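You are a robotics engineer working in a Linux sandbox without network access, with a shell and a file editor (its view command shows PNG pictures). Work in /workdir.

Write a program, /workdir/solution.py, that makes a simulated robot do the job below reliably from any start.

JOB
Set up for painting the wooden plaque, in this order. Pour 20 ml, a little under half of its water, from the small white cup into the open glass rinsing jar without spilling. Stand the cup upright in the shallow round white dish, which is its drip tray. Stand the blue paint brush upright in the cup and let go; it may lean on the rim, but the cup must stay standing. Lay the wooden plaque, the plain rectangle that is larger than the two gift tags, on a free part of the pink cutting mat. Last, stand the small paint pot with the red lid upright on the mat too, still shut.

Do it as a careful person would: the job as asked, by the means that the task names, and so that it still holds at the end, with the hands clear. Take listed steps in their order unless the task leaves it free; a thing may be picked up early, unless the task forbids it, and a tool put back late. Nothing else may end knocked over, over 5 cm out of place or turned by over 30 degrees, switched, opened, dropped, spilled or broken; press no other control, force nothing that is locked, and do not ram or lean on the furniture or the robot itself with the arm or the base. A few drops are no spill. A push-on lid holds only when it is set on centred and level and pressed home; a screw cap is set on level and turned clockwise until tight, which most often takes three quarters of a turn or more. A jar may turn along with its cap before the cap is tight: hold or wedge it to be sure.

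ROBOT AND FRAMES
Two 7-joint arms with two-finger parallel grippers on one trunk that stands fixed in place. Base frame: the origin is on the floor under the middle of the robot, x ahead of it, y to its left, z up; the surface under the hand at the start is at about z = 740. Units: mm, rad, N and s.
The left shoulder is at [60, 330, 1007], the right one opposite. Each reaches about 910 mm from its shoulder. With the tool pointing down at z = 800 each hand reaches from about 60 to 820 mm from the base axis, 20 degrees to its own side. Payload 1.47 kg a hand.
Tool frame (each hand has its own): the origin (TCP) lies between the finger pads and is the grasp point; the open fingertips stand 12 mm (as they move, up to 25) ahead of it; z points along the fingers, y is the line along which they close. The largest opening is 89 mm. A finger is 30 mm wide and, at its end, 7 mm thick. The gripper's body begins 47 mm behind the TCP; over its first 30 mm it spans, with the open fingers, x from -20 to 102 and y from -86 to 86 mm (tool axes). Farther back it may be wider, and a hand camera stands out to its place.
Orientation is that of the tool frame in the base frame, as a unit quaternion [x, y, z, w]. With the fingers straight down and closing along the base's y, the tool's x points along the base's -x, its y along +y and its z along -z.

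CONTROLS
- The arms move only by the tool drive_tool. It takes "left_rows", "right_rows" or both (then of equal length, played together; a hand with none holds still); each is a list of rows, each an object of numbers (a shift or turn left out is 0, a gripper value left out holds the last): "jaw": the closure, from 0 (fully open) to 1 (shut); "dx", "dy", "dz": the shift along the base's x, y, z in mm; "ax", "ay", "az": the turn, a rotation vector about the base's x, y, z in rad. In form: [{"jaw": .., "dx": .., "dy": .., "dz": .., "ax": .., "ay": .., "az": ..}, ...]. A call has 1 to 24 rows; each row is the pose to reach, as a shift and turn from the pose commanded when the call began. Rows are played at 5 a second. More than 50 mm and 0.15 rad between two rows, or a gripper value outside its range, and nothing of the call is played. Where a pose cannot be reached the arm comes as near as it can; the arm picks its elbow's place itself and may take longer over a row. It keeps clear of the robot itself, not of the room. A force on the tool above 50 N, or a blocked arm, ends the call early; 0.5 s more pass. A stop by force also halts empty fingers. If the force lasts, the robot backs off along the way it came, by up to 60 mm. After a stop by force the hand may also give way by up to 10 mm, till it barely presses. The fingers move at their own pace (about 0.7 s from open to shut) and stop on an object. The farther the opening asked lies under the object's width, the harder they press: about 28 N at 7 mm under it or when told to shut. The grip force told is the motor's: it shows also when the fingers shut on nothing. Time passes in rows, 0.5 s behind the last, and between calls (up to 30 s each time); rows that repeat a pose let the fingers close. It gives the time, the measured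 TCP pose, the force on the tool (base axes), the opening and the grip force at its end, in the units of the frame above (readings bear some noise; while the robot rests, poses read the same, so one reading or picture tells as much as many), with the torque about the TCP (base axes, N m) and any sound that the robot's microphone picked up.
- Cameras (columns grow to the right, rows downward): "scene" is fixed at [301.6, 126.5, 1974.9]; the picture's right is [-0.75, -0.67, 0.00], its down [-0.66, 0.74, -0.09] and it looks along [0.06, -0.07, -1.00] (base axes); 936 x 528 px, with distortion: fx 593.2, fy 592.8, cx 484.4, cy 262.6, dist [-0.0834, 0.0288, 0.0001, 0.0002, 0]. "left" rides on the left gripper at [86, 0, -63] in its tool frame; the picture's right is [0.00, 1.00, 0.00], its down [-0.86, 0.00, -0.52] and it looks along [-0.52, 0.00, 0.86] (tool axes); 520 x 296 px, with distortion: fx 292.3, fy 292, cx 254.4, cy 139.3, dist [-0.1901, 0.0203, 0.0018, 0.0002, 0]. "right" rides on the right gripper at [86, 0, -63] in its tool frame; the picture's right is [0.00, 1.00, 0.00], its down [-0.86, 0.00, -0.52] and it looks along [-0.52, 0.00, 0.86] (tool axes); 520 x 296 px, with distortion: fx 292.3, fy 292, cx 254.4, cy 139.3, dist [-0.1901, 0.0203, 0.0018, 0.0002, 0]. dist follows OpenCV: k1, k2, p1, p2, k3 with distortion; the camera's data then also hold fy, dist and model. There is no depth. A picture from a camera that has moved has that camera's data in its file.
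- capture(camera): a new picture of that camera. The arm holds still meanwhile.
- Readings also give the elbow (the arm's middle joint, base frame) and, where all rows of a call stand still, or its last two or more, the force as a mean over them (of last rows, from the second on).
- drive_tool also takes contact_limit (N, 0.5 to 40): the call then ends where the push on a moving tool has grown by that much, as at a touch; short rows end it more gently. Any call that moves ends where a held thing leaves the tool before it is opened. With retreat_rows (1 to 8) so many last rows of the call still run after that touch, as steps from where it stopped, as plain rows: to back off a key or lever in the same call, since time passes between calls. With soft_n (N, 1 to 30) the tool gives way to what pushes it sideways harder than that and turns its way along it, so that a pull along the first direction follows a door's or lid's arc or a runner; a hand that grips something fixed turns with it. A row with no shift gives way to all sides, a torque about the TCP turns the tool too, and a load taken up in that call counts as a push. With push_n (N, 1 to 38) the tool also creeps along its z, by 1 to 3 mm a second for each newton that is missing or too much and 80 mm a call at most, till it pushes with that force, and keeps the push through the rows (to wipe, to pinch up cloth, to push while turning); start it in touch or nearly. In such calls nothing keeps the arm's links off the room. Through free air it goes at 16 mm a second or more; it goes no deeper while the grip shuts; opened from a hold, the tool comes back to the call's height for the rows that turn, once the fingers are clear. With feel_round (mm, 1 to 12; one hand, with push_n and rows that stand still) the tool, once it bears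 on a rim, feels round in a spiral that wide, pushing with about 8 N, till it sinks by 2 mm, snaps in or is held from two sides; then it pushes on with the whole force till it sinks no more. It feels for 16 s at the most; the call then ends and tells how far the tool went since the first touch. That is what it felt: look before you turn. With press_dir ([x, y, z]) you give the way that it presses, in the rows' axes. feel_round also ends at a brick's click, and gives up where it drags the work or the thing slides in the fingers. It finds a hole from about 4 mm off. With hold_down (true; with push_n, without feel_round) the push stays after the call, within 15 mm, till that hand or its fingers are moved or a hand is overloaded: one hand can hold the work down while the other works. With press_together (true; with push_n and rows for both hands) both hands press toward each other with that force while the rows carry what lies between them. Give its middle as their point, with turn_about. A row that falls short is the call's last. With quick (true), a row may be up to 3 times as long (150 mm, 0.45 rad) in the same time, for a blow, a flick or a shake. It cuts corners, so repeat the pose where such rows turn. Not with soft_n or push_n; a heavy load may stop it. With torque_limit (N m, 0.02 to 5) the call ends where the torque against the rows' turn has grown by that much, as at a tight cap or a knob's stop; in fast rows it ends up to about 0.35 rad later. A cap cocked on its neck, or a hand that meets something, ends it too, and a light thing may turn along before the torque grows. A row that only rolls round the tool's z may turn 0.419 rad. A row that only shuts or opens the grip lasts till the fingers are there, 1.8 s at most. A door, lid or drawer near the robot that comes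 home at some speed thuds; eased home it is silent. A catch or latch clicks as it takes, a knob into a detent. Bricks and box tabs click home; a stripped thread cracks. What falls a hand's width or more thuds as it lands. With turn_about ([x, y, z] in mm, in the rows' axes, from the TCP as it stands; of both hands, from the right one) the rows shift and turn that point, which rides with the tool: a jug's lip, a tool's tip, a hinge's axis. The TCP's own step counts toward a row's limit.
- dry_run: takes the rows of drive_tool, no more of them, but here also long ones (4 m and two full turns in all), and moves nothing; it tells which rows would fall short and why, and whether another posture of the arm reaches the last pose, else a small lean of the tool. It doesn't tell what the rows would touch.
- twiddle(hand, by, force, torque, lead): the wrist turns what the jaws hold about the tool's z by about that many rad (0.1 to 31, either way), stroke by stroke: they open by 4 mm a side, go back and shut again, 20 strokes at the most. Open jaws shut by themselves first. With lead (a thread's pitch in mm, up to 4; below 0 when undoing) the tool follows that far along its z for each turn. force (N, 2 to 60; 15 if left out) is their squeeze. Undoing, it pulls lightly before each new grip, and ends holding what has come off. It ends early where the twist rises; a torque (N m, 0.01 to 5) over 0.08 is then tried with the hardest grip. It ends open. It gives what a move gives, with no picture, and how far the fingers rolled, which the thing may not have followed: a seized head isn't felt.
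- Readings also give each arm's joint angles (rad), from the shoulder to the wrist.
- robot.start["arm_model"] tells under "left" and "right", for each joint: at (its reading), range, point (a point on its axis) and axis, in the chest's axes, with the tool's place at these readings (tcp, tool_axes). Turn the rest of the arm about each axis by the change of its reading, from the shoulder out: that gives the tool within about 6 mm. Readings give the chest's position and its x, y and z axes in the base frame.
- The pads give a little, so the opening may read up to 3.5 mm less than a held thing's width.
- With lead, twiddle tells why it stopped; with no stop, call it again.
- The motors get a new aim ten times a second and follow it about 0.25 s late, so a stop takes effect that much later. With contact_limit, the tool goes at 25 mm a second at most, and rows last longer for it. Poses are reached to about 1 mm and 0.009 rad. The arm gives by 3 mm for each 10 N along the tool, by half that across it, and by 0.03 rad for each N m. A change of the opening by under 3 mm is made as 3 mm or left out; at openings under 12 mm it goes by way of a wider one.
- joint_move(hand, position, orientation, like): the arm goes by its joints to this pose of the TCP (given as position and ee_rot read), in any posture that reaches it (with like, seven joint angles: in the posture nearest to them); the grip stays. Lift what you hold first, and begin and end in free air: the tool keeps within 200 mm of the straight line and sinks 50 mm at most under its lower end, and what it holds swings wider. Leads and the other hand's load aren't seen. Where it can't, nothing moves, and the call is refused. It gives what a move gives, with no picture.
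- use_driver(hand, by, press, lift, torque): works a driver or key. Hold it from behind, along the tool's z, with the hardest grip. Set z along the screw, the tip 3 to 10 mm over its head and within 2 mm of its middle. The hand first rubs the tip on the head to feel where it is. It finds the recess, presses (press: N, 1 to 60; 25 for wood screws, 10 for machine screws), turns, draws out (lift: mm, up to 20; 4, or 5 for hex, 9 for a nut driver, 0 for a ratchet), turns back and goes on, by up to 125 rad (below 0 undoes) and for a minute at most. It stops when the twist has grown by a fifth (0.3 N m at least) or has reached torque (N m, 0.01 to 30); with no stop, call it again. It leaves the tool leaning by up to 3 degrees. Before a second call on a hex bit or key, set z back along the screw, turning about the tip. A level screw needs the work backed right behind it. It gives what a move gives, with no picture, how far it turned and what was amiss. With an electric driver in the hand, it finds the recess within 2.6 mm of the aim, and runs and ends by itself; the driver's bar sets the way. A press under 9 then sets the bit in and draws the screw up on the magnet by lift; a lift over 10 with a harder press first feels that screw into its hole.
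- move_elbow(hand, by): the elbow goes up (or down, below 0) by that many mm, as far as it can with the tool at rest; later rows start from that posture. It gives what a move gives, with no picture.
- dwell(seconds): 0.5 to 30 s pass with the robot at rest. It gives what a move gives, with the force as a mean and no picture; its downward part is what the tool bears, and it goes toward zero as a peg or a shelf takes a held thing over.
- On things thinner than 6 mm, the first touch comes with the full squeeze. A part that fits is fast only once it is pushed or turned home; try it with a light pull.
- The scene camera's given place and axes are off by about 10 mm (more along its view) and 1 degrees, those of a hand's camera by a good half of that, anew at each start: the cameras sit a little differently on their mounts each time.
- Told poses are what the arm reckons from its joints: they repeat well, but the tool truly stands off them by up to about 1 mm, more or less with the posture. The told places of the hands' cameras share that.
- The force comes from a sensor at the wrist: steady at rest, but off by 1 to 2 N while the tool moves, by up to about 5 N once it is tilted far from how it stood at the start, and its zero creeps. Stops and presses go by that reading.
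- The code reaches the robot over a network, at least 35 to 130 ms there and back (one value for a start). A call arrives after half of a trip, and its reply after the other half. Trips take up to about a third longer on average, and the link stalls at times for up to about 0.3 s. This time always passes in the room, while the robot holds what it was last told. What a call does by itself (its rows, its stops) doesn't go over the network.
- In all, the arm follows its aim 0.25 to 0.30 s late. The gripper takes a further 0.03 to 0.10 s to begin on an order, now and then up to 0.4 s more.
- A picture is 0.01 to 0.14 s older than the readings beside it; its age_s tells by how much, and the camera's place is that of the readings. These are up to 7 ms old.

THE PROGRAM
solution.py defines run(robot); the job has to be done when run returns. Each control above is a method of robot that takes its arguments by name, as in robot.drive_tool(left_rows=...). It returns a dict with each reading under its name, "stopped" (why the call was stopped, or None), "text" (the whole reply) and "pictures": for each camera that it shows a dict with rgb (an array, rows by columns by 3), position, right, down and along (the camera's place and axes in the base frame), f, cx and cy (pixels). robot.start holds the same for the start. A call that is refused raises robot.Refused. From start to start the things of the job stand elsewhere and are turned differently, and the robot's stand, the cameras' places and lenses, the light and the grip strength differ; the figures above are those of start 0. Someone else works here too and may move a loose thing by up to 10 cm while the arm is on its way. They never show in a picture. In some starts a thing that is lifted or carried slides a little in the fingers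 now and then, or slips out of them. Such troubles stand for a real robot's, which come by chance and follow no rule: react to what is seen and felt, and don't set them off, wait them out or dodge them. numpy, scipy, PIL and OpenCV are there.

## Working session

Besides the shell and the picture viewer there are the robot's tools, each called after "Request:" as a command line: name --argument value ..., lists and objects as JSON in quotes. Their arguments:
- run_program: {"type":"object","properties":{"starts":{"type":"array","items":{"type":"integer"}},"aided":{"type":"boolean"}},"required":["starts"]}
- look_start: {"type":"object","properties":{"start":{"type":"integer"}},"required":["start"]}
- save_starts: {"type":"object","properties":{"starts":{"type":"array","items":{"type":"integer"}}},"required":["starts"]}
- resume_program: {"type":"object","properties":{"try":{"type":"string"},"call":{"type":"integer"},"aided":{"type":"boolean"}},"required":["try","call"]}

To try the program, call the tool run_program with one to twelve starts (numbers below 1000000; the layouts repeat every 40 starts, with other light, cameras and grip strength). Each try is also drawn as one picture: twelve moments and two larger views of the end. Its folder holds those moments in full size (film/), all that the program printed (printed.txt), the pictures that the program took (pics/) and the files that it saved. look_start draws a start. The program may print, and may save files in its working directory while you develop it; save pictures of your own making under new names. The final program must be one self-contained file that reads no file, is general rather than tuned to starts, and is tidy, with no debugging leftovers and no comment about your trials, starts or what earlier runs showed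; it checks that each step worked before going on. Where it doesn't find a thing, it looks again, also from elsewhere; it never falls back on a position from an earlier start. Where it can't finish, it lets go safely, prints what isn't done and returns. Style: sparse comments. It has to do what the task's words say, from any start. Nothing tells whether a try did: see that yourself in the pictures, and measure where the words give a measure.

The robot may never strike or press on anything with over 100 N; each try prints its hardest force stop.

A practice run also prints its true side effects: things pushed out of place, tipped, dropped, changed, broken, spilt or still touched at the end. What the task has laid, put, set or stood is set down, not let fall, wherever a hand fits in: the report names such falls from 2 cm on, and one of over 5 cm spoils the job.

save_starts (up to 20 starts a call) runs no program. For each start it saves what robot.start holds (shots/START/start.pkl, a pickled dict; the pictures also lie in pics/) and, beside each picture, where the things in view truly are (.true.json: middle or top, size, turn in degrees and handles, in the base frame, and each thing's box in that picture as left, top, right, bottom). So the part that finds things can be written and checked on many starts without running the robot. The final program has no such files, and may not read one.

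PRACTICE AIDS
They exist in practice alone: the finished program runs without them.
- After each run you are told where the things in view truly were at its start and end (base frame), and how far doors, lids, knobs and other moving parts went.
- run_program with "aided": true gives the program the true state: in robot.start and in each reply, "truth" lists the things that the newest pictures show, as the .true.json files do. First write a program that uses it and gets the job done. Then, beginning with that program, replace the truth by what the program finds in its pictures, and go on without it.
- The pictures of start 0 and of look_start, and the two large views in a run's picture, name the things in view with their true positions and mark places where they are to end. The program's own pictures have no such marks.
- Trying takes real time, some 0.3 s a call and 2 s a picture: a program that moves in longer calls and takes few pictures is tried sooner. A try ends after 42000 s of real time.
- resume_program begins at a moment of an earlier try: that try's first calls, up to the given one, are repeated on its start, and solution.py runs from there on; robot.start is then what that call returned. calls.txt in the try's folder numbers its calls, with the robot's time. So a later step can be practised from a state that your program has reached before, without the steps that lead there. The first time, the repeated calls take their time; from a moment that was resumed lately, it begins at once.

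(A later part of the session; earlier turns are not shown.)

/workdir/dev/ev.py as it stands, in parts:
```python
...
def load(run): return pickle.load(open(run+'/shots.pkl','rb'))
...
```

```bash
cd /workdir; ls -la . dev; cat dev/p1_vision.py
```

```text
.:
total 40
drwxr-xr-x  7 agent agent 4096 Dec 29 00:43 .
drwxr-xr-x 22 root  root  4096 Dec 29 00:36 ..
drwxr-xr-x  2 agent agent 4096 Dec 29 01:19 dev
drwxr-xr-x  2 agent agent 4096 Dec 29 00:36 pics
drwxr-xr-x 17 agent agent 4096 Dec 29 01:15 runs
drwxr-xr-x 22 agent agent 4096 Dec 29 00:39 shots
-rw-r--r--  1 agent agent 4699 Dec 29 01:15 solution.py
drwxr-xr-x  3 agent agent 4096 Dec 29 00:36 start0
-rw-r--r--  1 agent agent  817 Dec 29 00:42 tab.py

dev:
total 84
drwxr-xr-x 2 agent agent  4096 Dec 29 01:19 .
drwxr-xr-x 7 agent agent  4096 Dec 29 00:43 ..
-rw-r--r-- 1 agent agent  3182 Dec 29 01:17 cal.py
-rw-r--r-- 1 agent agent  3178 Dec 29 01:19 ev.py
-rw-r--r-- 1 agent agent  1258 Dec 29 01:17 fix.pkl
-rw-r--r-- 1 agent agent  2682 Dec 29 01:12 lv.py
-rw-r--r-- 1 agent agent  3075 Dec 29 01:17 mlib.py
-rw-r--r-- 1 agent agent   625 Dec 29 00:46 mont.py
-rw-r--r-- 1 agent agent 20853 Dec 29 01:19 p1_vision.py
-rw-r--r-- 1 agent agent   847 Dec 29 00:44 t1.py
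-rw-r--r-- 1 agent agent  1770 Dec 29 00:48 t2.py
-rw-r--r-- 1 agent agent   978 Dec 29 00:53 t3.py
-rw-r--r-- 1 agent agent  2009 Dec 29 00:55 t4.py
-rw-r--r-- 1 agent agent  1598 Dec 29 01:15 t5.py
-rw-r--r-- 1 agent agent  1977 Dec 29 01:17 view.py
-rw-r--r-- 1 agent agent  2229 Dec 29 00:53 xlib.py
"""Set up for painting: pour, stand the cup in the dish, brush in the cup, plaque and pot on the mat."""
from collections import namedtuple

import cv2
import numpy as np
from scipy import ndimage, optimize
from scipy.spatial.transform import Rotation

rad = np.radians
UP = np.array([0.0, 0.0, 1.0])

# Sizes in mm.
TABLE = 740.0
WORK_AREA = (150.0, 720.0, -680.0, 680.0)
Round = namedtuple("Round", "radius height")
ROUND = {"cup": Round(20.0, 60.0), "jar": Round(36.0, 85.0), "dish": Round(55.0, 24.0), "pot": Round(26.5, 42.0)}
CUP_BORE, CUP_DEPTH, DISH_FLOOR, MAT_TOP = 18.5, 56.5, 8.0, 2.0
PLAQUE = (100.0, 65.0, 6.0)
BRUSH_LENGTH, BRUSH_AXIS, BRISTLES, BRUSH_HEAD = 184.0, 4.5, 21.0, 44.0

Sighting = namedtuple("Sighting", "at angle score")


def unit(v):
    return v / np.linalg.norm(v, axis=-1, keepdims=True)


def heading(angle):
    angle = np.asarray(angle, float)
    return np.stack([np.cos(angle), np.sin(angle), 0 * angle], -1)


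def circle(count):
    return heading(np.arange(count) * 2 * np.pi / count)


def box(xs, ys, zs):
    return np.array([[x, y, z] for x in xs for y in ys for z in zs], float)


def tip_ahead(opening):
    """How far the fingertips stand ahead of the TCP."""
    return np.sqrt(55.0 ** 2 - (opening / 2 - 8.9) ** 2) - 30.0


def mean_of_known(values, axis=0):
    known = np.isfinite(values)
    count = known.sum(axis)
    return np.where(count > 0, np.where(known, values, 0).sum(axis) / np.maximum(count, 1), np.nan)


# ---------------------------------------------------------------- pictures

class View:
    """A picture with its camera model and colour features; hidden pixels read as NaN."""

    def __init__(self, picture, mount=np.zeros(6)):
        self.rgb = picture["rgb"].astype(np.float32)
        self.told = (np.array(picture["position"], float),
                     np.array([picture["right"], picture["down"], picture["along"]], float).T)
        self.f = np.array([picture["f"], picture.get("fy", picture["f"])])
        self.c = np.array([picture["cx"], picture["cy"]])
        self.dist = np.array(picture.get("dist", np.zeros(5)), float)
        self.size = np.array(self.rgb.shape[1::-1])
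        self.correct(mount)
        corners = np.array([[0, 0], [1, 0], [0, 1], [1, 1]]) * self.size
        self.widest = (self.unbend(corners) ** 2).sum(1).max()
        r, g, b = np.log(self.rgb + 12).transpose(2, 0, 1)
        self.maps = {"light": np.log(self.rgb.sum(2) + 36), "white": b, "pale": b - r, "red": r - g, "pink": b - g,
                     "grain": np.log(self.rgb[..., 1] + self.rgb[..., 2] + 24)}

    def correct(self, mount):
        p, R = self.told
        self.p, self.R = p + R @ mount[:3], R @ Rotation.from_rotvec(mount[3:]).as_matrix()

    def bend(self, n):
        x, y = n[..., 0], n[..., 1]
        k1, k2, p1, p2, k3 = self.dist
        r = x * x + y * y
        g = 1 + r * (k1 + r * (k2 + r * k3))
        return np.stack([x * g + 2 * p1 * x * y + p2 * (r + 2 * x * x),
                         y * g + p1 * (r + 2 * y * y) + 2 * p2 * x * y], -1)

    def unbend(self, pixels):
        want = (pixels - self.c) / self.f
        n = want.copy()
        for _ in range(25):
            n = np.clip(n + want - self.bend(n), -1.5, 1.5)
        return n

    def flatten(self, points):
        q = (points - self.p) @ self.R
        return q[..., :2] / np.maximum(q[..., 2:], 1e-3)

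    def project(self, points):
        n = self.flatten(points)
        inside = (n * n).sum(-1, keepdims=True) <= self.widest
        return np.where(inside, self.bend(np.clip(n, -2, 2)) * self.f + self.c, -99.0)

    def sample(self, points, name):
        pixels = self.project(points).astype(np.float32)
        rows = pixels.reshape(-1, pixels.shape[-2], 2)
        return cv2.remap(self.maps[name], rows, None, cv2.INTER_LINEAR, borderValue=np.nan).reshape(points.shape[:-1])

    def hide(self, points):
        """Blank out the convex hull of the points."""
        hull = cv2.convexHull(np.clip(self.flatten(points), -1.3, 1.3).astype(np.float32))[:, 0]
        outline = np.concatenate([np.linspace(a, b, 8) for a, b in zip(hull, np.roll(hull, -1, 0))])
        mask = np.zeros(self.rgb.shape[:2], np.uint8)
        cv2.fillPoly(mask, [np.round(self.bend(outline) * self.f + self.c).astype(np.int32)], 1)
        for plane in self.maps.values():
            plane[mask > 0] = np.nan

    def hide_fingers(self, p, R, opening, margin=1.5):
        tip, inner = tip_ahead(opening) + margin, opening / 2 - margin
        for side in (-1, 1):
            for half, thick, zs in ((16, 7, (tip, -45)), (16, 16, (tip - 20, -45)), (16, 36, (tip - 45, -45))):
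                ys = side * np.array([inner, inner + thick + 2 * margin])
                self.hide(p + box((-half - margin, half + margin), ys, zs) @ R.T)

    def grain_size(self, point):
        """Millimetres that one pixel covers at the point."""
        return np.linalg.norm(point - self.p) / self.f[0]


def plane_grid(area, z, step):
    x, y = np.meshgrid(np.arange(area[0], area[1], step), np.arange(area[2], area[3], step), indexing="ij")
    return np.stack([x, y, np.full_like(x, z)], -1)


class Plan:
    """The part of a level plane that a view sees, as a top view."""

    def __init__(self, view, z, area=WORK_AREA, finest=1.0):
        coarse = plane_grid(area, z, 10.0)
        steep = view.p[2] - z > 0.45 * np.linalg.norm(coarse - view.p, axis=-1)
        seen = coarse[np.isfinite(view.sample(coarse, "light")) & steep]
        self.empty = len(seen) < 12
        if not self.empty:
            low, high = seen.min(0) - 10, seen.max(0) + 10
            self.step = max(finest, 0.9 * (view.p[2] - z) / view.f[0])
            self.view = view
            self.points = plane_grid((low[0], high[0], low[1], high[1]), z, self.step)

    def __getitem__(self, name):
        return self.view.sample(self.points, name)

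    def shifted(self, plane, offset):
        """For each cell, the value that lies the offset away from it."""
        move = np.array([[1, 0, offset[1] / self.step], [0, 1, offset[0] / self.step]])
        return cv2.warpAffine(plane, move, plane.shape[::-1], flags=cv2.INTER_LINEAR | cv2.WARP_INVERSE_MAP,
                              borderValue=np.nan)

    def peaks(self, score, least, count=3):
        score = np.nan_to_num(score, nan=-9.0)
        tops = np.argwhere((score == ndimage.maximum_filter(score, int(30 / self.step))) & (score > least))
        return sorted(map(tuple, tops), key=lambda cell: -score[cell])[:count]


# ---------------------------------------------------------------- camera mount

def table_texture(view, points):
    plane = view.sample(points, "grain")
    known = np.isfinite(plane) & (plane > np.log(90))
    plane, weight = np.where(known, plane, 0), known.astype(np.float32)
    fine, broad = (cv2.GaussianBlur(plane, (0, 0), s) / (cv2.GaussianBlur(weight, (0, 0), s) + 1e-6) for s in (0.8, 5))
    return np.where(known, np.clip(fine - broad, -0.12, 0.12), 0).astype(np.float32), known


def match_patches(views, reach, half=18, step=1.25):
    """Pairs of table points that show the same patch in two views, weighted by direction."""
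    points = plane_grid(WORK_AREA, TABLE, step)
    textures = [table_texture(view, points) for view in views]
    wide, found = half + reach, []
    for a, (first, known_a) in enumerate(textures):
        for b, (second, known_b) in enumerate(textures[:a]):
            both = cv2.erode((known_a & known_b).astype(np.uint8), np.ones((2 * half + 9,) * 2), borderValue=0)
            for i, j in np.argwhere(both[wide:-wide:16, wide:-wide:16]) * 16 + wide:
                fit = cv2.matchTemplate(second[i - wide:i + wide + 1, j - wide:j + wide + 1],
                                        first[i - half:i + half + 1, j - half:j + half + 1], cv2.TM_CCOEFF_NORMED)
                k, l = np.unravel_index(fit.argmax(), fit.shape)
                if fit[k, l] < 0.7 or min(k, l) == 0 or max(k, l) == 2 * reach:
                    continue
                n = fit[k - 1:k + 2, l - 1:l + 2].astype(float)
                mixed = (n[2, 2] + n[0, 0] - n[0, 2] - n[2, 0]) / 4
                curve = -np.array([[n[2, 1] + n[0, 1] - 2 * n[1, 1], mixed], [mixed, n[1, 2] + n[1, 0] - 2 * n[1, 1]]])
                sharp, axes = np.linalg.eigh(curve)
                if sharp[0] > 1e-3:
                    fine = np.linalg.solve(curve, [(n[2, 1] - n[0, 1]) / 2, (n[1, 2] - n[1, 0]) / 2]).clip(-1, 1)
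                    shift = np.r_[fine + [k - reach, l - reach], 0] * step
                    weight = (axes * np.sqrt(np.minimum(sharp / 0.15, 1))).T
                    found.append((a, b, points[i, j], points[i, j] + shift, weight))
    return found


def calibrate(views):
    """The mount correction that makes one camera's views agree on the table, or None."""
    mount = np.zeros(6)

    def cameras(index):
        return np.array([v.p for v in views])[index], np.array([v.R for v in views])[index]

    def on_table(index, rays):
        p, R = cameras(index)
        d = np.einsum("nij,nj->ni", R, rays)
        return (p + d * ((TABLE - p[:, 2]) / d[:, 2])[:, None])[:, :2]

    def misfit(guess):
        for view in views:
            view.correct(guess)
        gaps = np.einsum("nij,nj->ni", weights, on_table(a, rays_a) - on_table(b, rays_b))
        return np.r_[gaps.ravel(), guess[:3] / 10, guess[3:] / 0.02]

    for reach in (22, 4):
        found = match_patches(views, reach)
        if len(found) < 60:
            return None
        a, b, points_a, points_b, weights = map(np.array, zip(*found))
        rays_a, rays_b = (np.einsum("ni,nij->nj", points - cameras(index)[0], cameras(index)[1])
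                          for index, points in ((a, points_a), (b, points_b)))
        for scale in (3.0, 0.7):
            mount = optimize.least_squares(misfit, mount, loss="cauchy", f_scale=scale,
                                           x_scale=[1, 1, 1, 0.003, 0.003, 0.003]).x
        spread = np.median(np.abs(misfit(mount)))
    return mount if spread < 0.7 else None


# ---------------------------------------------------------------- finding things

def ring_cues(name, blur):
    """What holds all round a rim: (feature, radius that reads higher, radius that reads lower, by how much)."""
    r = ROUND[name].radius
    return {"cup": [("white", r - 0.7, r - 2.2 - 1.5 * blur, 0.2), ("pale", 10.0, None, -0.3)],
            "jar": [("light", r + 0.5 + 1.8 * blur, r - 1.0, 0.2), ("light", r - 2.5 - 1.8 * blur, r - 1.0, 0.2)],
            "dish": [("white", r - 2 - blur, r + 2 + blur, 0.3), ("pale", r - 15, None, -0.3)],
            "pot": [("red", r - 2 - blur, None, 0.7), ("red", r - 2 - blur, r + 12, 0.25)]}[name]


def edge_offsets(profiles, offsets, width, ridge=False):
    """Where each profile falls most steeply, or has its darkest line, and how strongly."""
    step = offsets[1] - offsets[0]
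    order = 2 if ridge else 1
    response = ndimage.gaussian_filter1d(profiles, width / step, axis=-1, order=order, mode="nearest", truncate=2.5)
    response = np.nan_to_num(response if ridge else -response, nan=-9.0) * (width / step) ** order
    best = np.clip(response.argmax(-1), 1, len(offsets) - 2)
    before, top, after = (np.take_along_axis(response, best[..., None] + k, -1)[..., 0] for k in (-1, 0, 1))
    good = (top >= before) & (top >= after) & (np.minimum(before, after) > -1)
    fine = np.clip((after - before) / np.maximum(2 * (2 * top - before - after), 1e-9), -1, 1)
    return offsets[best] + fine * step, np.where(good, top, 0.0)


def fit_rim(view, name, centre):
    """Refine the centre of a level rim; gives it with the share of the rim that fits."""
    feature, radius, sign = {"cup": ("white", CUP_BORE, -1), "jar": ("light", ROUND["jar"].radius - 1, 1),
                             "dish": ("white", ROUND["dish"].radius, 1), "pot": ("red", ROUND["pot"].radius, 1)}[name]
    blur, spokes = view.grain_size(centre), circle(90)
    away = (centre - view.p) / (view.p[2] - centre[2])
    if name == "pot":
        spokes = spokes[spokes @ away > -0.04]
    for reach in (3 + 2 * blur, 1 + 2 * blur):
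        offsets = np.linspace(-reach, reach, 41)
        profiles = sign * view.sample(centre + spokes[:, None] * (radius + offsets)[:, None], feature)
        found, strength = edge_offsets(profiles, offsets, max(0.8 * blur, 0.5), name == "jar")
        good = strength > 0.025
        if good.sum() < 15:
            return centre, 0.0
        fit = optimize.least_squares(lambda d: np.r_[spokes[good, :2] @ d[:2] + d[2] - found[good], d[2]],
                                     np.zeros(3), loss="cauchy", f_scale=0.5 * blur)
        centre = centre + np.r_[fit.x[:2], 0]
    #DEV fit_rim.last = radius + fit.x[2]
    return centre, (np.abs(fit.fun[:-1]) < 0.4 + 0.6 * blur).sum() / len(spokes)


def find_round(view, name, base=TABLE):
    """Sightings of an upright round thing, by the middle of its top."""
    plan = Plan(view, base + ROUND[name].height)
    if plan.empty:
        return []
    cues = [(plan[feature], *rest) for feature, *rest in ring_cues(name, plan.step)]
    votes = []
    for spoke in circle(28):
        each = [(plan.shifted(plane, spoke * high) - plan.shifted(plane, spoke * low)) / size if low else
                (plan.shifted(plane, spoke * high) - size) / 0.1 for plane, high, low, size in cues]
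        votes.append(np.clip(np.min(each, 0), -0.3, 1))
    votes = np.array(votes)
    score = np.nansum(votes, 0) / np.maximum(np.isfinite(votes).sum(0), 22)
    sightings = []
    for cell in plan.peaks(score, 0.3):
        centre, share = fit_rim(view, name, plan.points[cell])
        if share > 0.3 and np.linalg.norm(centre - plan.points[cell]) < 8:
            sightings.append(Sighting(centre, 0.0, (score[cell] + share) / 2))
    return sightings


def plaque_outline(angle, count):
    """Points along the plaque's four sides, from its middle, with their outward normals."""
    along, across = heading(angle), heading(angle + np.pi / 2)
    spread = np.linspace(-0.42, 0.42, count)[:, None]
    sides = [(s * n, s * n * depth / 2 + spread * length * t)
             for n, t, depth, length in ((along, across, PLAQUE[0], PLAQUE[1]), (across, along, PLAQUE[1], PLAQUE[0]))
             for s in (-1, 1)]
    return np.array([points for _, points in sides]), np.array([np.tile(n, (count, 1)) for n, _ in sides])


def fit_plaque(view, centre, angle):
    blur = view.grain_size(centre)
    for reach in (9.0, 4.0, 1.5 + 2 * blur):
        points, normals = plaque_outline(angle, 16)
        offsets = np.linspace(-reach, reach, 41)
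        profiles = view.sample(centre + points[:, :, None] + normals[:, :, None] * offsets[:, None], "white")
        found, strength = edge_offsets(profiles, offsets, max(blur, 0.7))
        good = strength > 0.02
        if good.sum() < 16:
            return Sighting(centre, angle, 0.0)
        terms = np.concatenate([normals[..., :2], np.cross(points, normals)[..., 2:] / 50], -1)
        step = optimize.least_squares(lambda d: np.r_[terms[good] @ d - found[good], 0.05 * d], np.zeros(3),
                                      loss="cauchy", f_scale=1.0).x
        centre, angle = centre + np.r_[step[:2], 0], angle + step[2] / 50
    shares = (good & (np.abs(terms @ step - found) < 1.5 + blur)).mean(1)
    return Sighting(centre, angle, (shares.mean() + shares.min()) / 2)


def find_plaque(view, base=TABLE, area=WORK_AREA):
    """Sightings of the plaque lying flat, by the middle of its top and the heading of its long side."""
    plan = Plan(view, base + PLAQUE[2], area, 2.0)
    if plan.empty:
        return []
    grain, pale, red = (cv2.blur(plan[name], (2, 2), anchor=(0, 0)) for name in ("grain", "pale", "red"))
    on_mat = np.clip(red - 0.3, 0, 0.3) * (plan["pink"] > -0.1)
    plane = (grain - on_mat).astype(np.float32)
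    wooden = np.where(np.isfinite(pale), (pale > -0.8) & (pale < -0.1) & (red > -0.05) & (red < 0.3), 0.6)
    inside = cv2.blur(wooden.astype(np.float32), (int(50 / plan.step) | 1,) * 2)
    angles, scores = rad(np.arange(0, 180, 6)), []
    for angle in angles:
        points, normals = plaque_outline(angle, 4)
        sides = []
        for side, normal in zip(points, normals[:, 0]):
            edge = np.clip((plan.shifted(plane, -4 * normal) - plan.shifted(plane, 4 * normal)) / 0.12, -1, 1)
            edge = np.nan_to_num(edge, nan=0.2)
            sides.append(np.mean([np.nan_to_num(plan.shifted(edge, point)) for point in side], 0))
        scores.append((np.mean(sides, 0) + np.min(sides, 0)) / 2)
    scores = np.array(scores)
    score = scores.max(0) * inside
    fits = [(fit_plaque(view, plan.points[cell], angles[scores[:, cell[0], cell[1]].argmax()]), score[cell])
            for cell in plan.peaks(score, 0.3)]
    return [fit._replace(score=(fit.score + coarse) / 2) for fit, coarse in fits if fit.score > 0.3]


def blueness(view, points):
    return view.sample(points, "pale") + 0.5 * (view.sample(points, "pink") * 0 - view.sample(points, "red"))


def find_brush(view):
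    """Sightings of the lying brush, by its middle and the heading of its bristles."""
    plan = Plan(view, TABLE + BRUSH_AXIS)
    if plan.empty:
        return []
    red = plan["red"]
    known = np.isfinite(red)
    teal = np.where(known, -red, -1).astype(np.float32)
    span = cv2.getStructuringElement(cv2.MORPH_ELLIPSE, (int(18 / plan.step) | 1,) * 2)
    thin = teal - cv2.morphologyEx(teal, cv2.MORPH_OPEN, span)
    mask = known & (thin > 0.12) & (teal > 0.02) & (plan["pale"] > -0.1)
    labels, _ = ndimage.label(mask, np.ones((3, 3)))
    sightings = []
    for label in np.argsort(-np.bincount(labels.ravel())[1:])[:4] + 1:
        points = plan.points[labels == label]
        if len(points) * plan.step ** 2 > 150:
            centre = points.mean(0)
            axis = np.linalg.svd(points - centre, full_matrices=False)[2][0]
            if np.ptp(points @ axis) > 50:
                sightings.append(fit_brush(view, centre, np.arctan2(axis[1], axis[0])))
    return [s for s in sightings if s.score > 0.3]


def fit_brush(view, centre, angle):
    blur = view.grain_size(centre)
    run, across = np.arange(-170.0, 170.0, 0.5), np.linspace(-9, 9, 37)
    for _ in range(2):
        axis, side = heading(angle), heading(angle + np.pi / 2)
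        teal = -view.sample(centre + run[::4, None, None] * axis + across[:, None] * side, "red")
        weight = np.clip(np.nan_to_num(teal, nan=0) - np.nan_to_num(teal, nan=9).max(1, keepdims=True) * 0.3, 0, None)
        good = np.isfinite(teal).all(1) & (np.nan_to_num(teal).max(1) > 0.04) & (np.abs(run[::4]) < 90)
        if good.sum() < 15:
            return Sighting(centre, angle, 0.0)
        middles = (weight[good] * across).sum(1) / weight[good].sum(1)
        line = optimize.least_squares(lambda d: d[0] + d[1] * run[::4][good] / 50 - middles, np.zeros(2),
                                      loss="cauchy", f_scale=0.5).x
        centre, angle = centre + line[0] * side, angle + line[1] / 50
    best = Sighting(centre, angle, 0.0)
    for turn in (angle, angle + np.pi):
        axis, side = heading(turn), heading(turn + np.pi / 2)
        line = centre + run[:, None] * axis
        red, light, beside = view.sample(line, "red"), view.sample(line, "light"), [
            view.sample(line + k * (7 + blur) * side, "light") for k in (-1, 1)]
        teal = np.clip(-red / 0.1, -1, 1)
        brown = np.minimum(np.clip((red - 0.1) / 0.1, -1, 1), np.clip((np.fmax(*beside) - light) / 0.2, -1, 1))

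        def over(values, start, end):
            """For each place of the handle's front end, the mean of the values over a stretch from there."""
            sums = np.r_[0, np.cumsum(np.nan_to_num(values))]
            first, last = (np.clip(np.arange(len(run)) + int(2 * d), 0, len(run)) for d in (start, end))
            return (sums[last] - sums[first]) / (2 * (end - start))

        handle, ferrule = BRUSH_LENGTH - BRUSH_HEAD, BRUSH_HEAD - BRISTLES
        step = np.clip((over(red, 1, 7) - over(red, -7, -1)) / 0.25, -1, 1)
        step *= np.minimum(over(np.isfinite(red), -7, 7), 1) > 0.99
        score = (2 * over(teal, 20 - handle, 0) + over(brown, ferrule + 2, BRUSH_HEAD - 7) + step
                 - over(np.clip(teal, 0, 1), -handle - 20, -handle - 3)) / 4
        k = score.argmax()
        if score[k] > best.score:
            near = slice(max(k - 14, 0), k + 15)
            end, strength = edge_offsets(-red[near], run[near], max(blur, 0.8))
            end = end if strength > 0 else run[k]
            best = Sighting(centre + (end + BRUSH_HEAD - BRUSH_LENGTH / 2) * axis, turn, score[k])
    return best


def find(view, name):
    sightings = {"plaque": find_plaque, "brush": find_brush}.get(name, lambda v: find_round(v, name))(view)
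    return sorted(sightings, key=lambda s: -s.score)
```

```bash
cd /workdir; cat dev/ev.py; cat dev/mlib.py; cat dev/t5.py; ls runs
```

```text
import sys,pickle,glob,time,os
src=open('p1_vision.py').read().replace('#DEV ','')
exec(src)
np.set_printoptions(precision=2, suppress=True, linewidth=200)
NAMES={'cup':'cup of clean water','jar':'rinsing jar','dish':'bead dish','pot':'paint pot lid','plaque':'wooden plaque','brush':'paint brush'}
def load(run): return pickle.load(open(run+'/shots.pkl','rb'))
def mk(s,m=np.zeros(6),margin=1.5):
    v=View(s['pic'],m)
    if s['cam']!='scene': v.hide_fingers(s['p'],s['R'],s['w'],margin)
    return v
def mounts(run,S):
    f=run+'/mount.pkl'
    if not os.path.exists(f):
        pickle.dump({h:calibrate([mk(s,margin=9) for s in S if s['cam']==h and s['tag']=='survey']) for h in ('left','right')},open(f,'wb'))
    return dict(pickle.load(open(f,'rb')),scene=np.zeros(6))
if __name__=='__main__':
    names=sys.argv[2].split(',')
    st={n:dict(err=[],true=[],false=[],miss=[],rad=[]) for n in names}; tt={n:[] for n in names}
    for run in sorted(glob.glob(sys.argv[1])):
        S=load(run); M=mounts(run,S); T={}
        for s in S:
            for t in s['truth'] or []: T.setdefault(t['name'],t)
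        for i,s in enumerate(S):
            for t in s['truth'] or []: T[t['name']]=t
            v=mk(s,M[s['cam']])
            for n in names:
                t=T[NAMES[n]]; c=np.array(t['centre']); c[2]=t['foot_top_z'][1] if n!='brush' else 745
                t0=time.time(); F=find(v,n); tt[n].append(time.time()-t0)
                ok=False; id=(run[-7:].split('_')[-1],i,s['tag'])
                for f in F:
                    e=(f.at-c)[:2]; da=np.degrees(f.angle)-t['yaw']
                    da=(da+90)%180-90 if n=='plaque' else (da+180)%360-180 if n=='brush' else 0
                    if np.linalg.norm(e)<(45 if s['cam']=='scene' else 8) and abs(da)<10:
                        ok=True; st[n]['true'].append((round(f.score,2),id))
                        if s['cam']!='scene': st[n]['err'].append(np.r_[e,da,np.linalg.norm(c-v.p)])
                        if n in ROUND and np.linalg.norm(c-v.p)<260: fit_rim(v,n,f.at); st[n]['rad'].append(fit_rim.last)
                    else: st[n]['false'].append((round(f.score,2),id,e.round().tolist(),round(da)))
                r=ROUND[n].radius if n in ROUND else 50
                pts=c+circle(16)*r if n!='brush' else c+np.linspace(-80,80,16)[:,None]*heading(rad(t['yaw']))
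                if not ok and np.isfinite(v.sample(pts,'light')).mean()>.95 and v.p[2]-c[2]>.6*np.linalg.norm(c-v.p): st[n]['miss'].append(id)
    for n in names:
        d=st[n]; E=np.array(d['err']); near=E[:,3]<280
        f=lambda L:str(L).replace('np.float64','').replace('np.float32','').replace("'",'').replace('start','s')
        print('==',n,'n',len(E),'t',np.mean(tt[n]).round(2),'rms',np.sqrt((E[:,:3]**2).mean(0)),'max',abs(E[:,:3]).max(0),'near max',abs(E[near,:3]).max(0) if near.any() else '','rad',np.mean(d['rad']).round(2) if d['rad'] else '',np.std(d['rad']).round(2) if d['rad'] else '')
        print(' score pct',np.percentile([x[0] for x in d['true']],[5,25,50]),'low',f(sorted(d['true'])[:3])); print(' false',len(d['false']),f(sorted(d['false'])[::-1][:5])); print(' miss',len(d['miss']),f(d['miss'][:8]))
import pickle
import numpy as np, cv2
from scipy.spatial.transform import Rotation
np.set_printoptions(precision=2, suppress=True, linewidth=200)
rad=np.radians
UP=np.array([0,0,1.]); CAMERA=np.array([86.,0,-63]); GAZE=np.array([-.5168,0,.8562])
def attitude(yaw, lean):
    return Rotation.from_rotvec([0,0,yaw]).as_matrix() @ np.diag([-1.,1,-1]) @ Rotation.from_rotvec([0,lean,0]).as_matrix()
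def front(yaw): return np.array([-np.cos(yaw),-np.sin(yaw),0])
def tip_ahead(w): return -30+np.sqrt(55**2-(w/2-8.9)**2)
SHOTS=[]
class H:
    def __init__(s,robot,side):
        s.robot=robot; s.side=side; s.yaw=0.; s.read(robot.start)
    def read(s,r):
        s.r=r; s.p=np.array(r[s.side+'_position']); s.R=Rotation.from_quat(r[s.side+'_ee_rot']).as_matrix()
        y=np.arctan2(-s.R[0,1],s.R[1,1]); s.yaw+=(y-s.yaw+np.pi)%(2*np.pi)-np.pi
        s.lean=np.arctan2(s.R[2,0],-s.R[2,2]); s.w=r[s.side+'_width']
    def rows(s,poses):
        out=[]; prev=np.zeros(3)
        for p,y,l in poses:
            w=Rotation.from_matrix(attitude(y,l)@s.R.T).as_rotvec(); n=np.linalg.norm(w)
            if n>1e-6: w=min((w*(1+k*2*np.pi/n) for k in (-1,0,1)),key=lambda v:np.linalg.norm(v-prev))
            prev=w
            out.append(dict(zip(('dx','dy','dz','ax','ay','az'),map(float,np.r_[p-s.p,w]))))
        return out
    def go(s,p,yaw=None,lean=None,speed=44,turn=.135,pivot=np.zeros(3),**kw):
        yaw=s.yaw if yaw is None else yaw; lean=s.lean if lean is None else lean; p=np.array(p,float)
        a=np.r_[s.p+s.R@pivot,s.yaw,s.lean]; b=np.r_[p,yaw,lean]; d=b-a
        ang=np.hypot(d[3],d[4])
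        n=max(1,int(np.ceil(max((np.linalg.norm(d[:3])+ang*np.linalg.norm(pivot))/speed,ang/turn))))
        path=[(q[:3]-attitude(*q[3:])@pivot,q[3],q[4]) for q in a+d*np.arange(1,n+1)[:,None]/n]
        ok=True
        for i in range(0,n,22):
            part=path[i:i+22]
            r=s.robot.drive_tool(**{s.side+'_rows':s.rows(part)},**kw); s.yaw=part[-1][1]; s.read(r)
            e=s.p-part[-1][0]; ea=Rotation.from_matrix(s.R@attitude(*part[-1][1:]).T).magnitude()
            if r['stopped'] or np.linalg.norm(e)>4 or ea>.03:
                print('  !!',s.side,p,round(yaw,2),round(lean,2),'err',e,round(ea,3),r['stopped'],r[s.side+'_ft_force'],r[s.side+'_joint angles']); ok=False; break
        return ok
    def dry(s,poses):
        return s.robot.dry_run(**{s.side+'_rows':s.rows(poses)})['text']
    def jaw(s,w):
        s.read(s.robot.drive_tool(**{s.side+'_rows':[{'jaw':float(np.clip(1-w/89,0,1))}]}))
    def snap(s,tag='',cam=None):
        cam=cam or s.side; r=s.robot.capture(camera=cam); p=r['pictures'][cam]
        SHOTS.append(dict(tag=tag,cam=cam,pic=p,p=s.p,R=s.R,w=s.w,truth=r.get('truth'))); s.seen=r.get('truth')
    def look(s,target,dist,yaw,lean,tag=''):
        R=attitude(yaw,lean); ok=s.go(np.array(target)-R@(GAZE*dist+CAMERA),yaw,lean); s.snap(tag); return ok
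T={}
def upd(tr):
    for t in tr or []: T[t['name']]=t
def C(n): return np.array(T[n].get('centre',T[n].get('top')))
def save(): pickle.dump(SHOTS,open('shots.pkl','wb'))
def run(robot):
    L,R=H(robot,'left'),H(robot,'right'); upd(robot.start['truth'])
    L.go([300,480,1080],0,0)
    R.look([340,-370,740],400,0,rad(31),'survey')
    R.look([340,-60,740],400,0,rad(31),'survey')
    R.look([400,-130,740],340,rad(-90),rad(31),'survey')
    R.look([400,-200,740],330,rad(-165),rad(5),'survey')
    R.look([400,-300,740],330,rad(-50),rad(0),'survey')
    upd(R.r['truth']); upd(R.seen)
    yaw=rad(-80)
    c=C('cup of clean water')+[0,0,30]
    R.look(c,130,yaw,0,'cup_level'); upd(R.seen)
    R.look(c,125,yaw,rad(10),'cup_level')
    R.go(c+[0,0,50],yaw,rad(40)); R.snap('cup_hover')
    R.go(R.p+[0,0,100])
    R.go(C('rinsing jar')+[0,0,150]-front(yaw)*70,yaw,rad(40)); R.snap('jar')
    R.go(C('bead dish')+[0,0,170]-front(yaw)*70,yaw,rad(40)); R.snap('dish')
    R.look(C('paint brush'),240,yaw,rad(31),'brush')
    R.go([300,-480,1080],0,0)
    R.snap('scene','scene')
    L.look([340,370,740],400,0,rad(31),'survey')
    L.look([340,60,740],400,0,rad(31),'survey')
    L.look([450,150,740],340,rad(90),rad(31),'survey')
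    L.look([400,200,740],330,rad(165),rad(5),'survey')
    L.look([640,230,740],380,rad(15),rad(5),'survey')
    upd(L.r['truth'])
    L.look(C('wooden plaque'),220,rad(60),rad(20),'plaque')
    L.go(C('wooden plaque')+[0,0,70],rad((T['wooden plaque']['yaw']+10)%180-10),0); L.snap('plaque_hover')
    L.go(L.p+[0,0,100])
    L.go(C('paint pot')+[0,0,150],rad(60),0)
    L.go(C('paint pot')+[0,0,80],rad(60),0); L.snap('pot_hover')
    L.go(L.p+[0,0,100])
    L.look(C('pink cutting mat')+[-40,-140,0],270,rad(0),rad(5),'mat')
    save()
002_start15
003_start0
004_start0
005_start0
006_start0
006_start1
006_start3
006_start5
007_start0
008_start10
008_start11
008_start15
008_start2
008_start4
008_start6
```

View /workdir/start0/pics/000_scene.png

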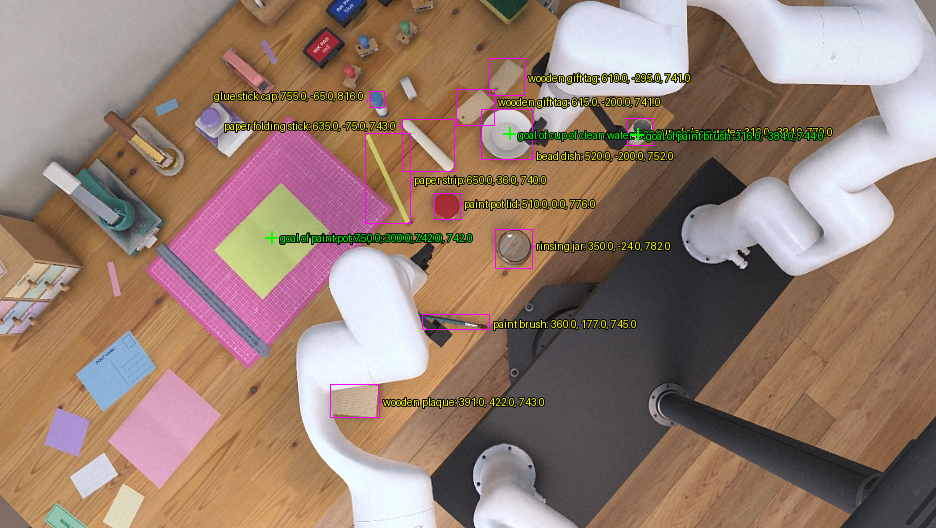

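```bash
cd /workdir/dev; cat mont.py; cat lv.py; cat > sheet.py <<'E'
import sys,pickle,numpy as np,cv2
S=pickle.load(open(sys.argv[1]+'/shots.pkl','rb'))
idx=[int(i) for i in sys.argv[3].split(',')] if len(sys.argv)>3 and sys.argv[3][0].isdigit() else [i for i,s in enumerate(S) if s['cam']!='scene' and (len(sys.argv)<4 or s['tag'] in sys.argv[3].split(','))]
ims=[]
for i in idx:
    s=S[i]; im=cv2.resize(s['pic']['rgb'][...,::-1],(520,296)).copy(); cv2.putText(im,f"{i} {s['cam']} {s['tag']}",(4,14),0,.5,(0,255,255),1); ims.append(im)
c=3
while len(ims)%c: ims.append(ims[0]*0)
cv2.imwrite(sys.argv[2],np.vstack([np.hstack(ims[i:i+c]) for i in range(0,len(ims),c)]))
E
python sheet.py ../runs/008_start2 /tmp/a.png 0,1,2,3,4,5,6,7,8,9,10
```

```text
import sys,cv2,numpy as np
out,cols,sc=sys.argv[1],int(sys.argv[2]),float(sys.argv[3])
ims=[cv2.imread(f) for f in sys.argv[4:]]
ims=[cv2.resize(i,None,fx=sc,fy=sc,interpolation=cv2.INTER_CUBIC if sc>1 else cv2.INTER_AREA) for i in ims]
H=max(i.shape[0] for i in ims);W=max(i.shape[1] for i in ims)
ims=[cv2.copyMakeBorder(i,0,H-i.shape[0],0,W-i.shape[1],0) for i in ims]
for i,f in zip(ims,sys.argv[4:]): cv2.putText(i,'/'.join(f.split('/')[-3:]).replace('pics/',''),(3,12),0,0.4,(0,255,255),1)
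while len(ims)%cols: ims.append(ims[0]*0)
cv2.imwrite(out,np.vstack([np.hstack(ims[i:i+cols]) for i in range(0,len(ims),cols)]))
import pickle,sys,numpy as np,cv2
from scipy.optimize import least_squares
from scipy.ndimage import map_coordinates, gaussian_filter1d
np.set_printoptions(precision=2, suppress=True, linewidth=200)
class V:
    def __init__(s,p):
        s.img=p['rgb'].astype(np.float32); s.p=np.array(p['position']); s.R=np.array([p['right'],p['down'],p['along']]).T
        s.f=np.array([p['f'],p['fy']]); s.c=np.array([p['cx'],p['cy']]); s.k=p['dist']
    def proj(s,P):
        q=(P-s.p)@s.R; x=q[...,0]/q[...,2]; y=q[...,1]/q[...,2]; r=x*x+y*y; k=s.k
        g=1+k[0]*r+k[1]*r*r
        return np.stack([x*g+2*k[2]*x*y+k[3]*(r+2*x*x), y*g+k[2]*(r+2*y*y)+2*k[3]*x*y],-1)*s.f+s.c
    def samp(s,P):
        u=s.proj(P)
        return np.stack([map_coordinates(s.img[...,c],[u[...,1],u[...,0]],order=1,mode='nearest') for c in range(3)],-1)
def rimfit(v,c,r=18.4):
    a=np.linspace(0,2*np.pi,90,endpoint=False); e=np.stack([np.cos(a),np.sin(a),0*a],-1)
    c=np.array(c,float)
    best=None
    for dx in np.arange(-12,12.1,1):
        for dy in np.arange(-12,12.1,1):
            cc=c+[dx,dy,0]; sc=(v.samp(cc+e*(r+.9))[:,2]-v.samp(cc+e*(r-1.5))[:,2]).mean()
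            if best is None or sc>best[0]: best=(sc,cc)
    c=best[1]
    for w in (3,2,1.2):
        t=np.arange(-w,w+.01,.1)
        I=v.samp(c+e[:,None]*(r+t)[None,:,None])[...,2]
        g=gaussian_filter1d(I,2,axis=1,order=1); k=g.argmax(1)
        u=v.proj(c+e*(r+t[k])[:,None])
        def res(cc):
            p=v.proj(cc+e*r); n=v.proj(cc+e*(r+1))-p; tt=v.proj(cc+e*r+np.stack([-e[:,1],e[:,0],0*a],-1))-p
            n=np.stack([tt[:,1],-tt[:,0]],-1); n/=np.linalg.norm(n,axis=1)[:,None]
            return ((u-p)*n).sum(1)
        o=least_squares(res,c,loss='soft_l1',f_scale=.3); c=o.x
    return c,np.median(abs(o.fun))
def wall(v,c,r=18.4):
    d=c-v.p; a0=np.arctan2(d[1],d[0]); a=a0+np.linspace(-1.2,1.2,97); e=np.stack([np.cos(a),np.sin(a),0*a],-1)
    z=np.arange(-3,56,.25)
    return z,v.samp(c+e[None]*r-z[:,None,None]*np.array([0,0,1.]))
if __name__=='__main__':
    S=pickle.load(open(sys.argv[1],'rb')); out=[]
    for tag,cam,p,rep in S:
        if tag: continue
        v=V(p); t=[t for t in rep['truth'] if t['name']=='cup of clean water'][0]
        c0=np.array(t['centre'])+[0,0,30]
        c,e=rimfit(v,c0); z,W=wall(v,c)
        m=W[:,24:73].mean(1); L=m.sum(1); ch=(m[:,0]-m[:,2])/L
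        gl=gaussian_filter1d(np.log(m[:,0]),2,order=1); gc=gaussian_filter1d(ch,2,order=1); ok=z>5
        print(c-c0,round(e,2),z[ok][gl[ok].argmin()],z[ok][gc[ok].argmin()])
        out.append(cv2.resize(np.clip(W[...,::-1]*1.6,0,255).astype(np.uint8),None,fx=1.9,fy=2.5))
    cv2.imwrite('/tmp/a.png',np.hstack(out))
```

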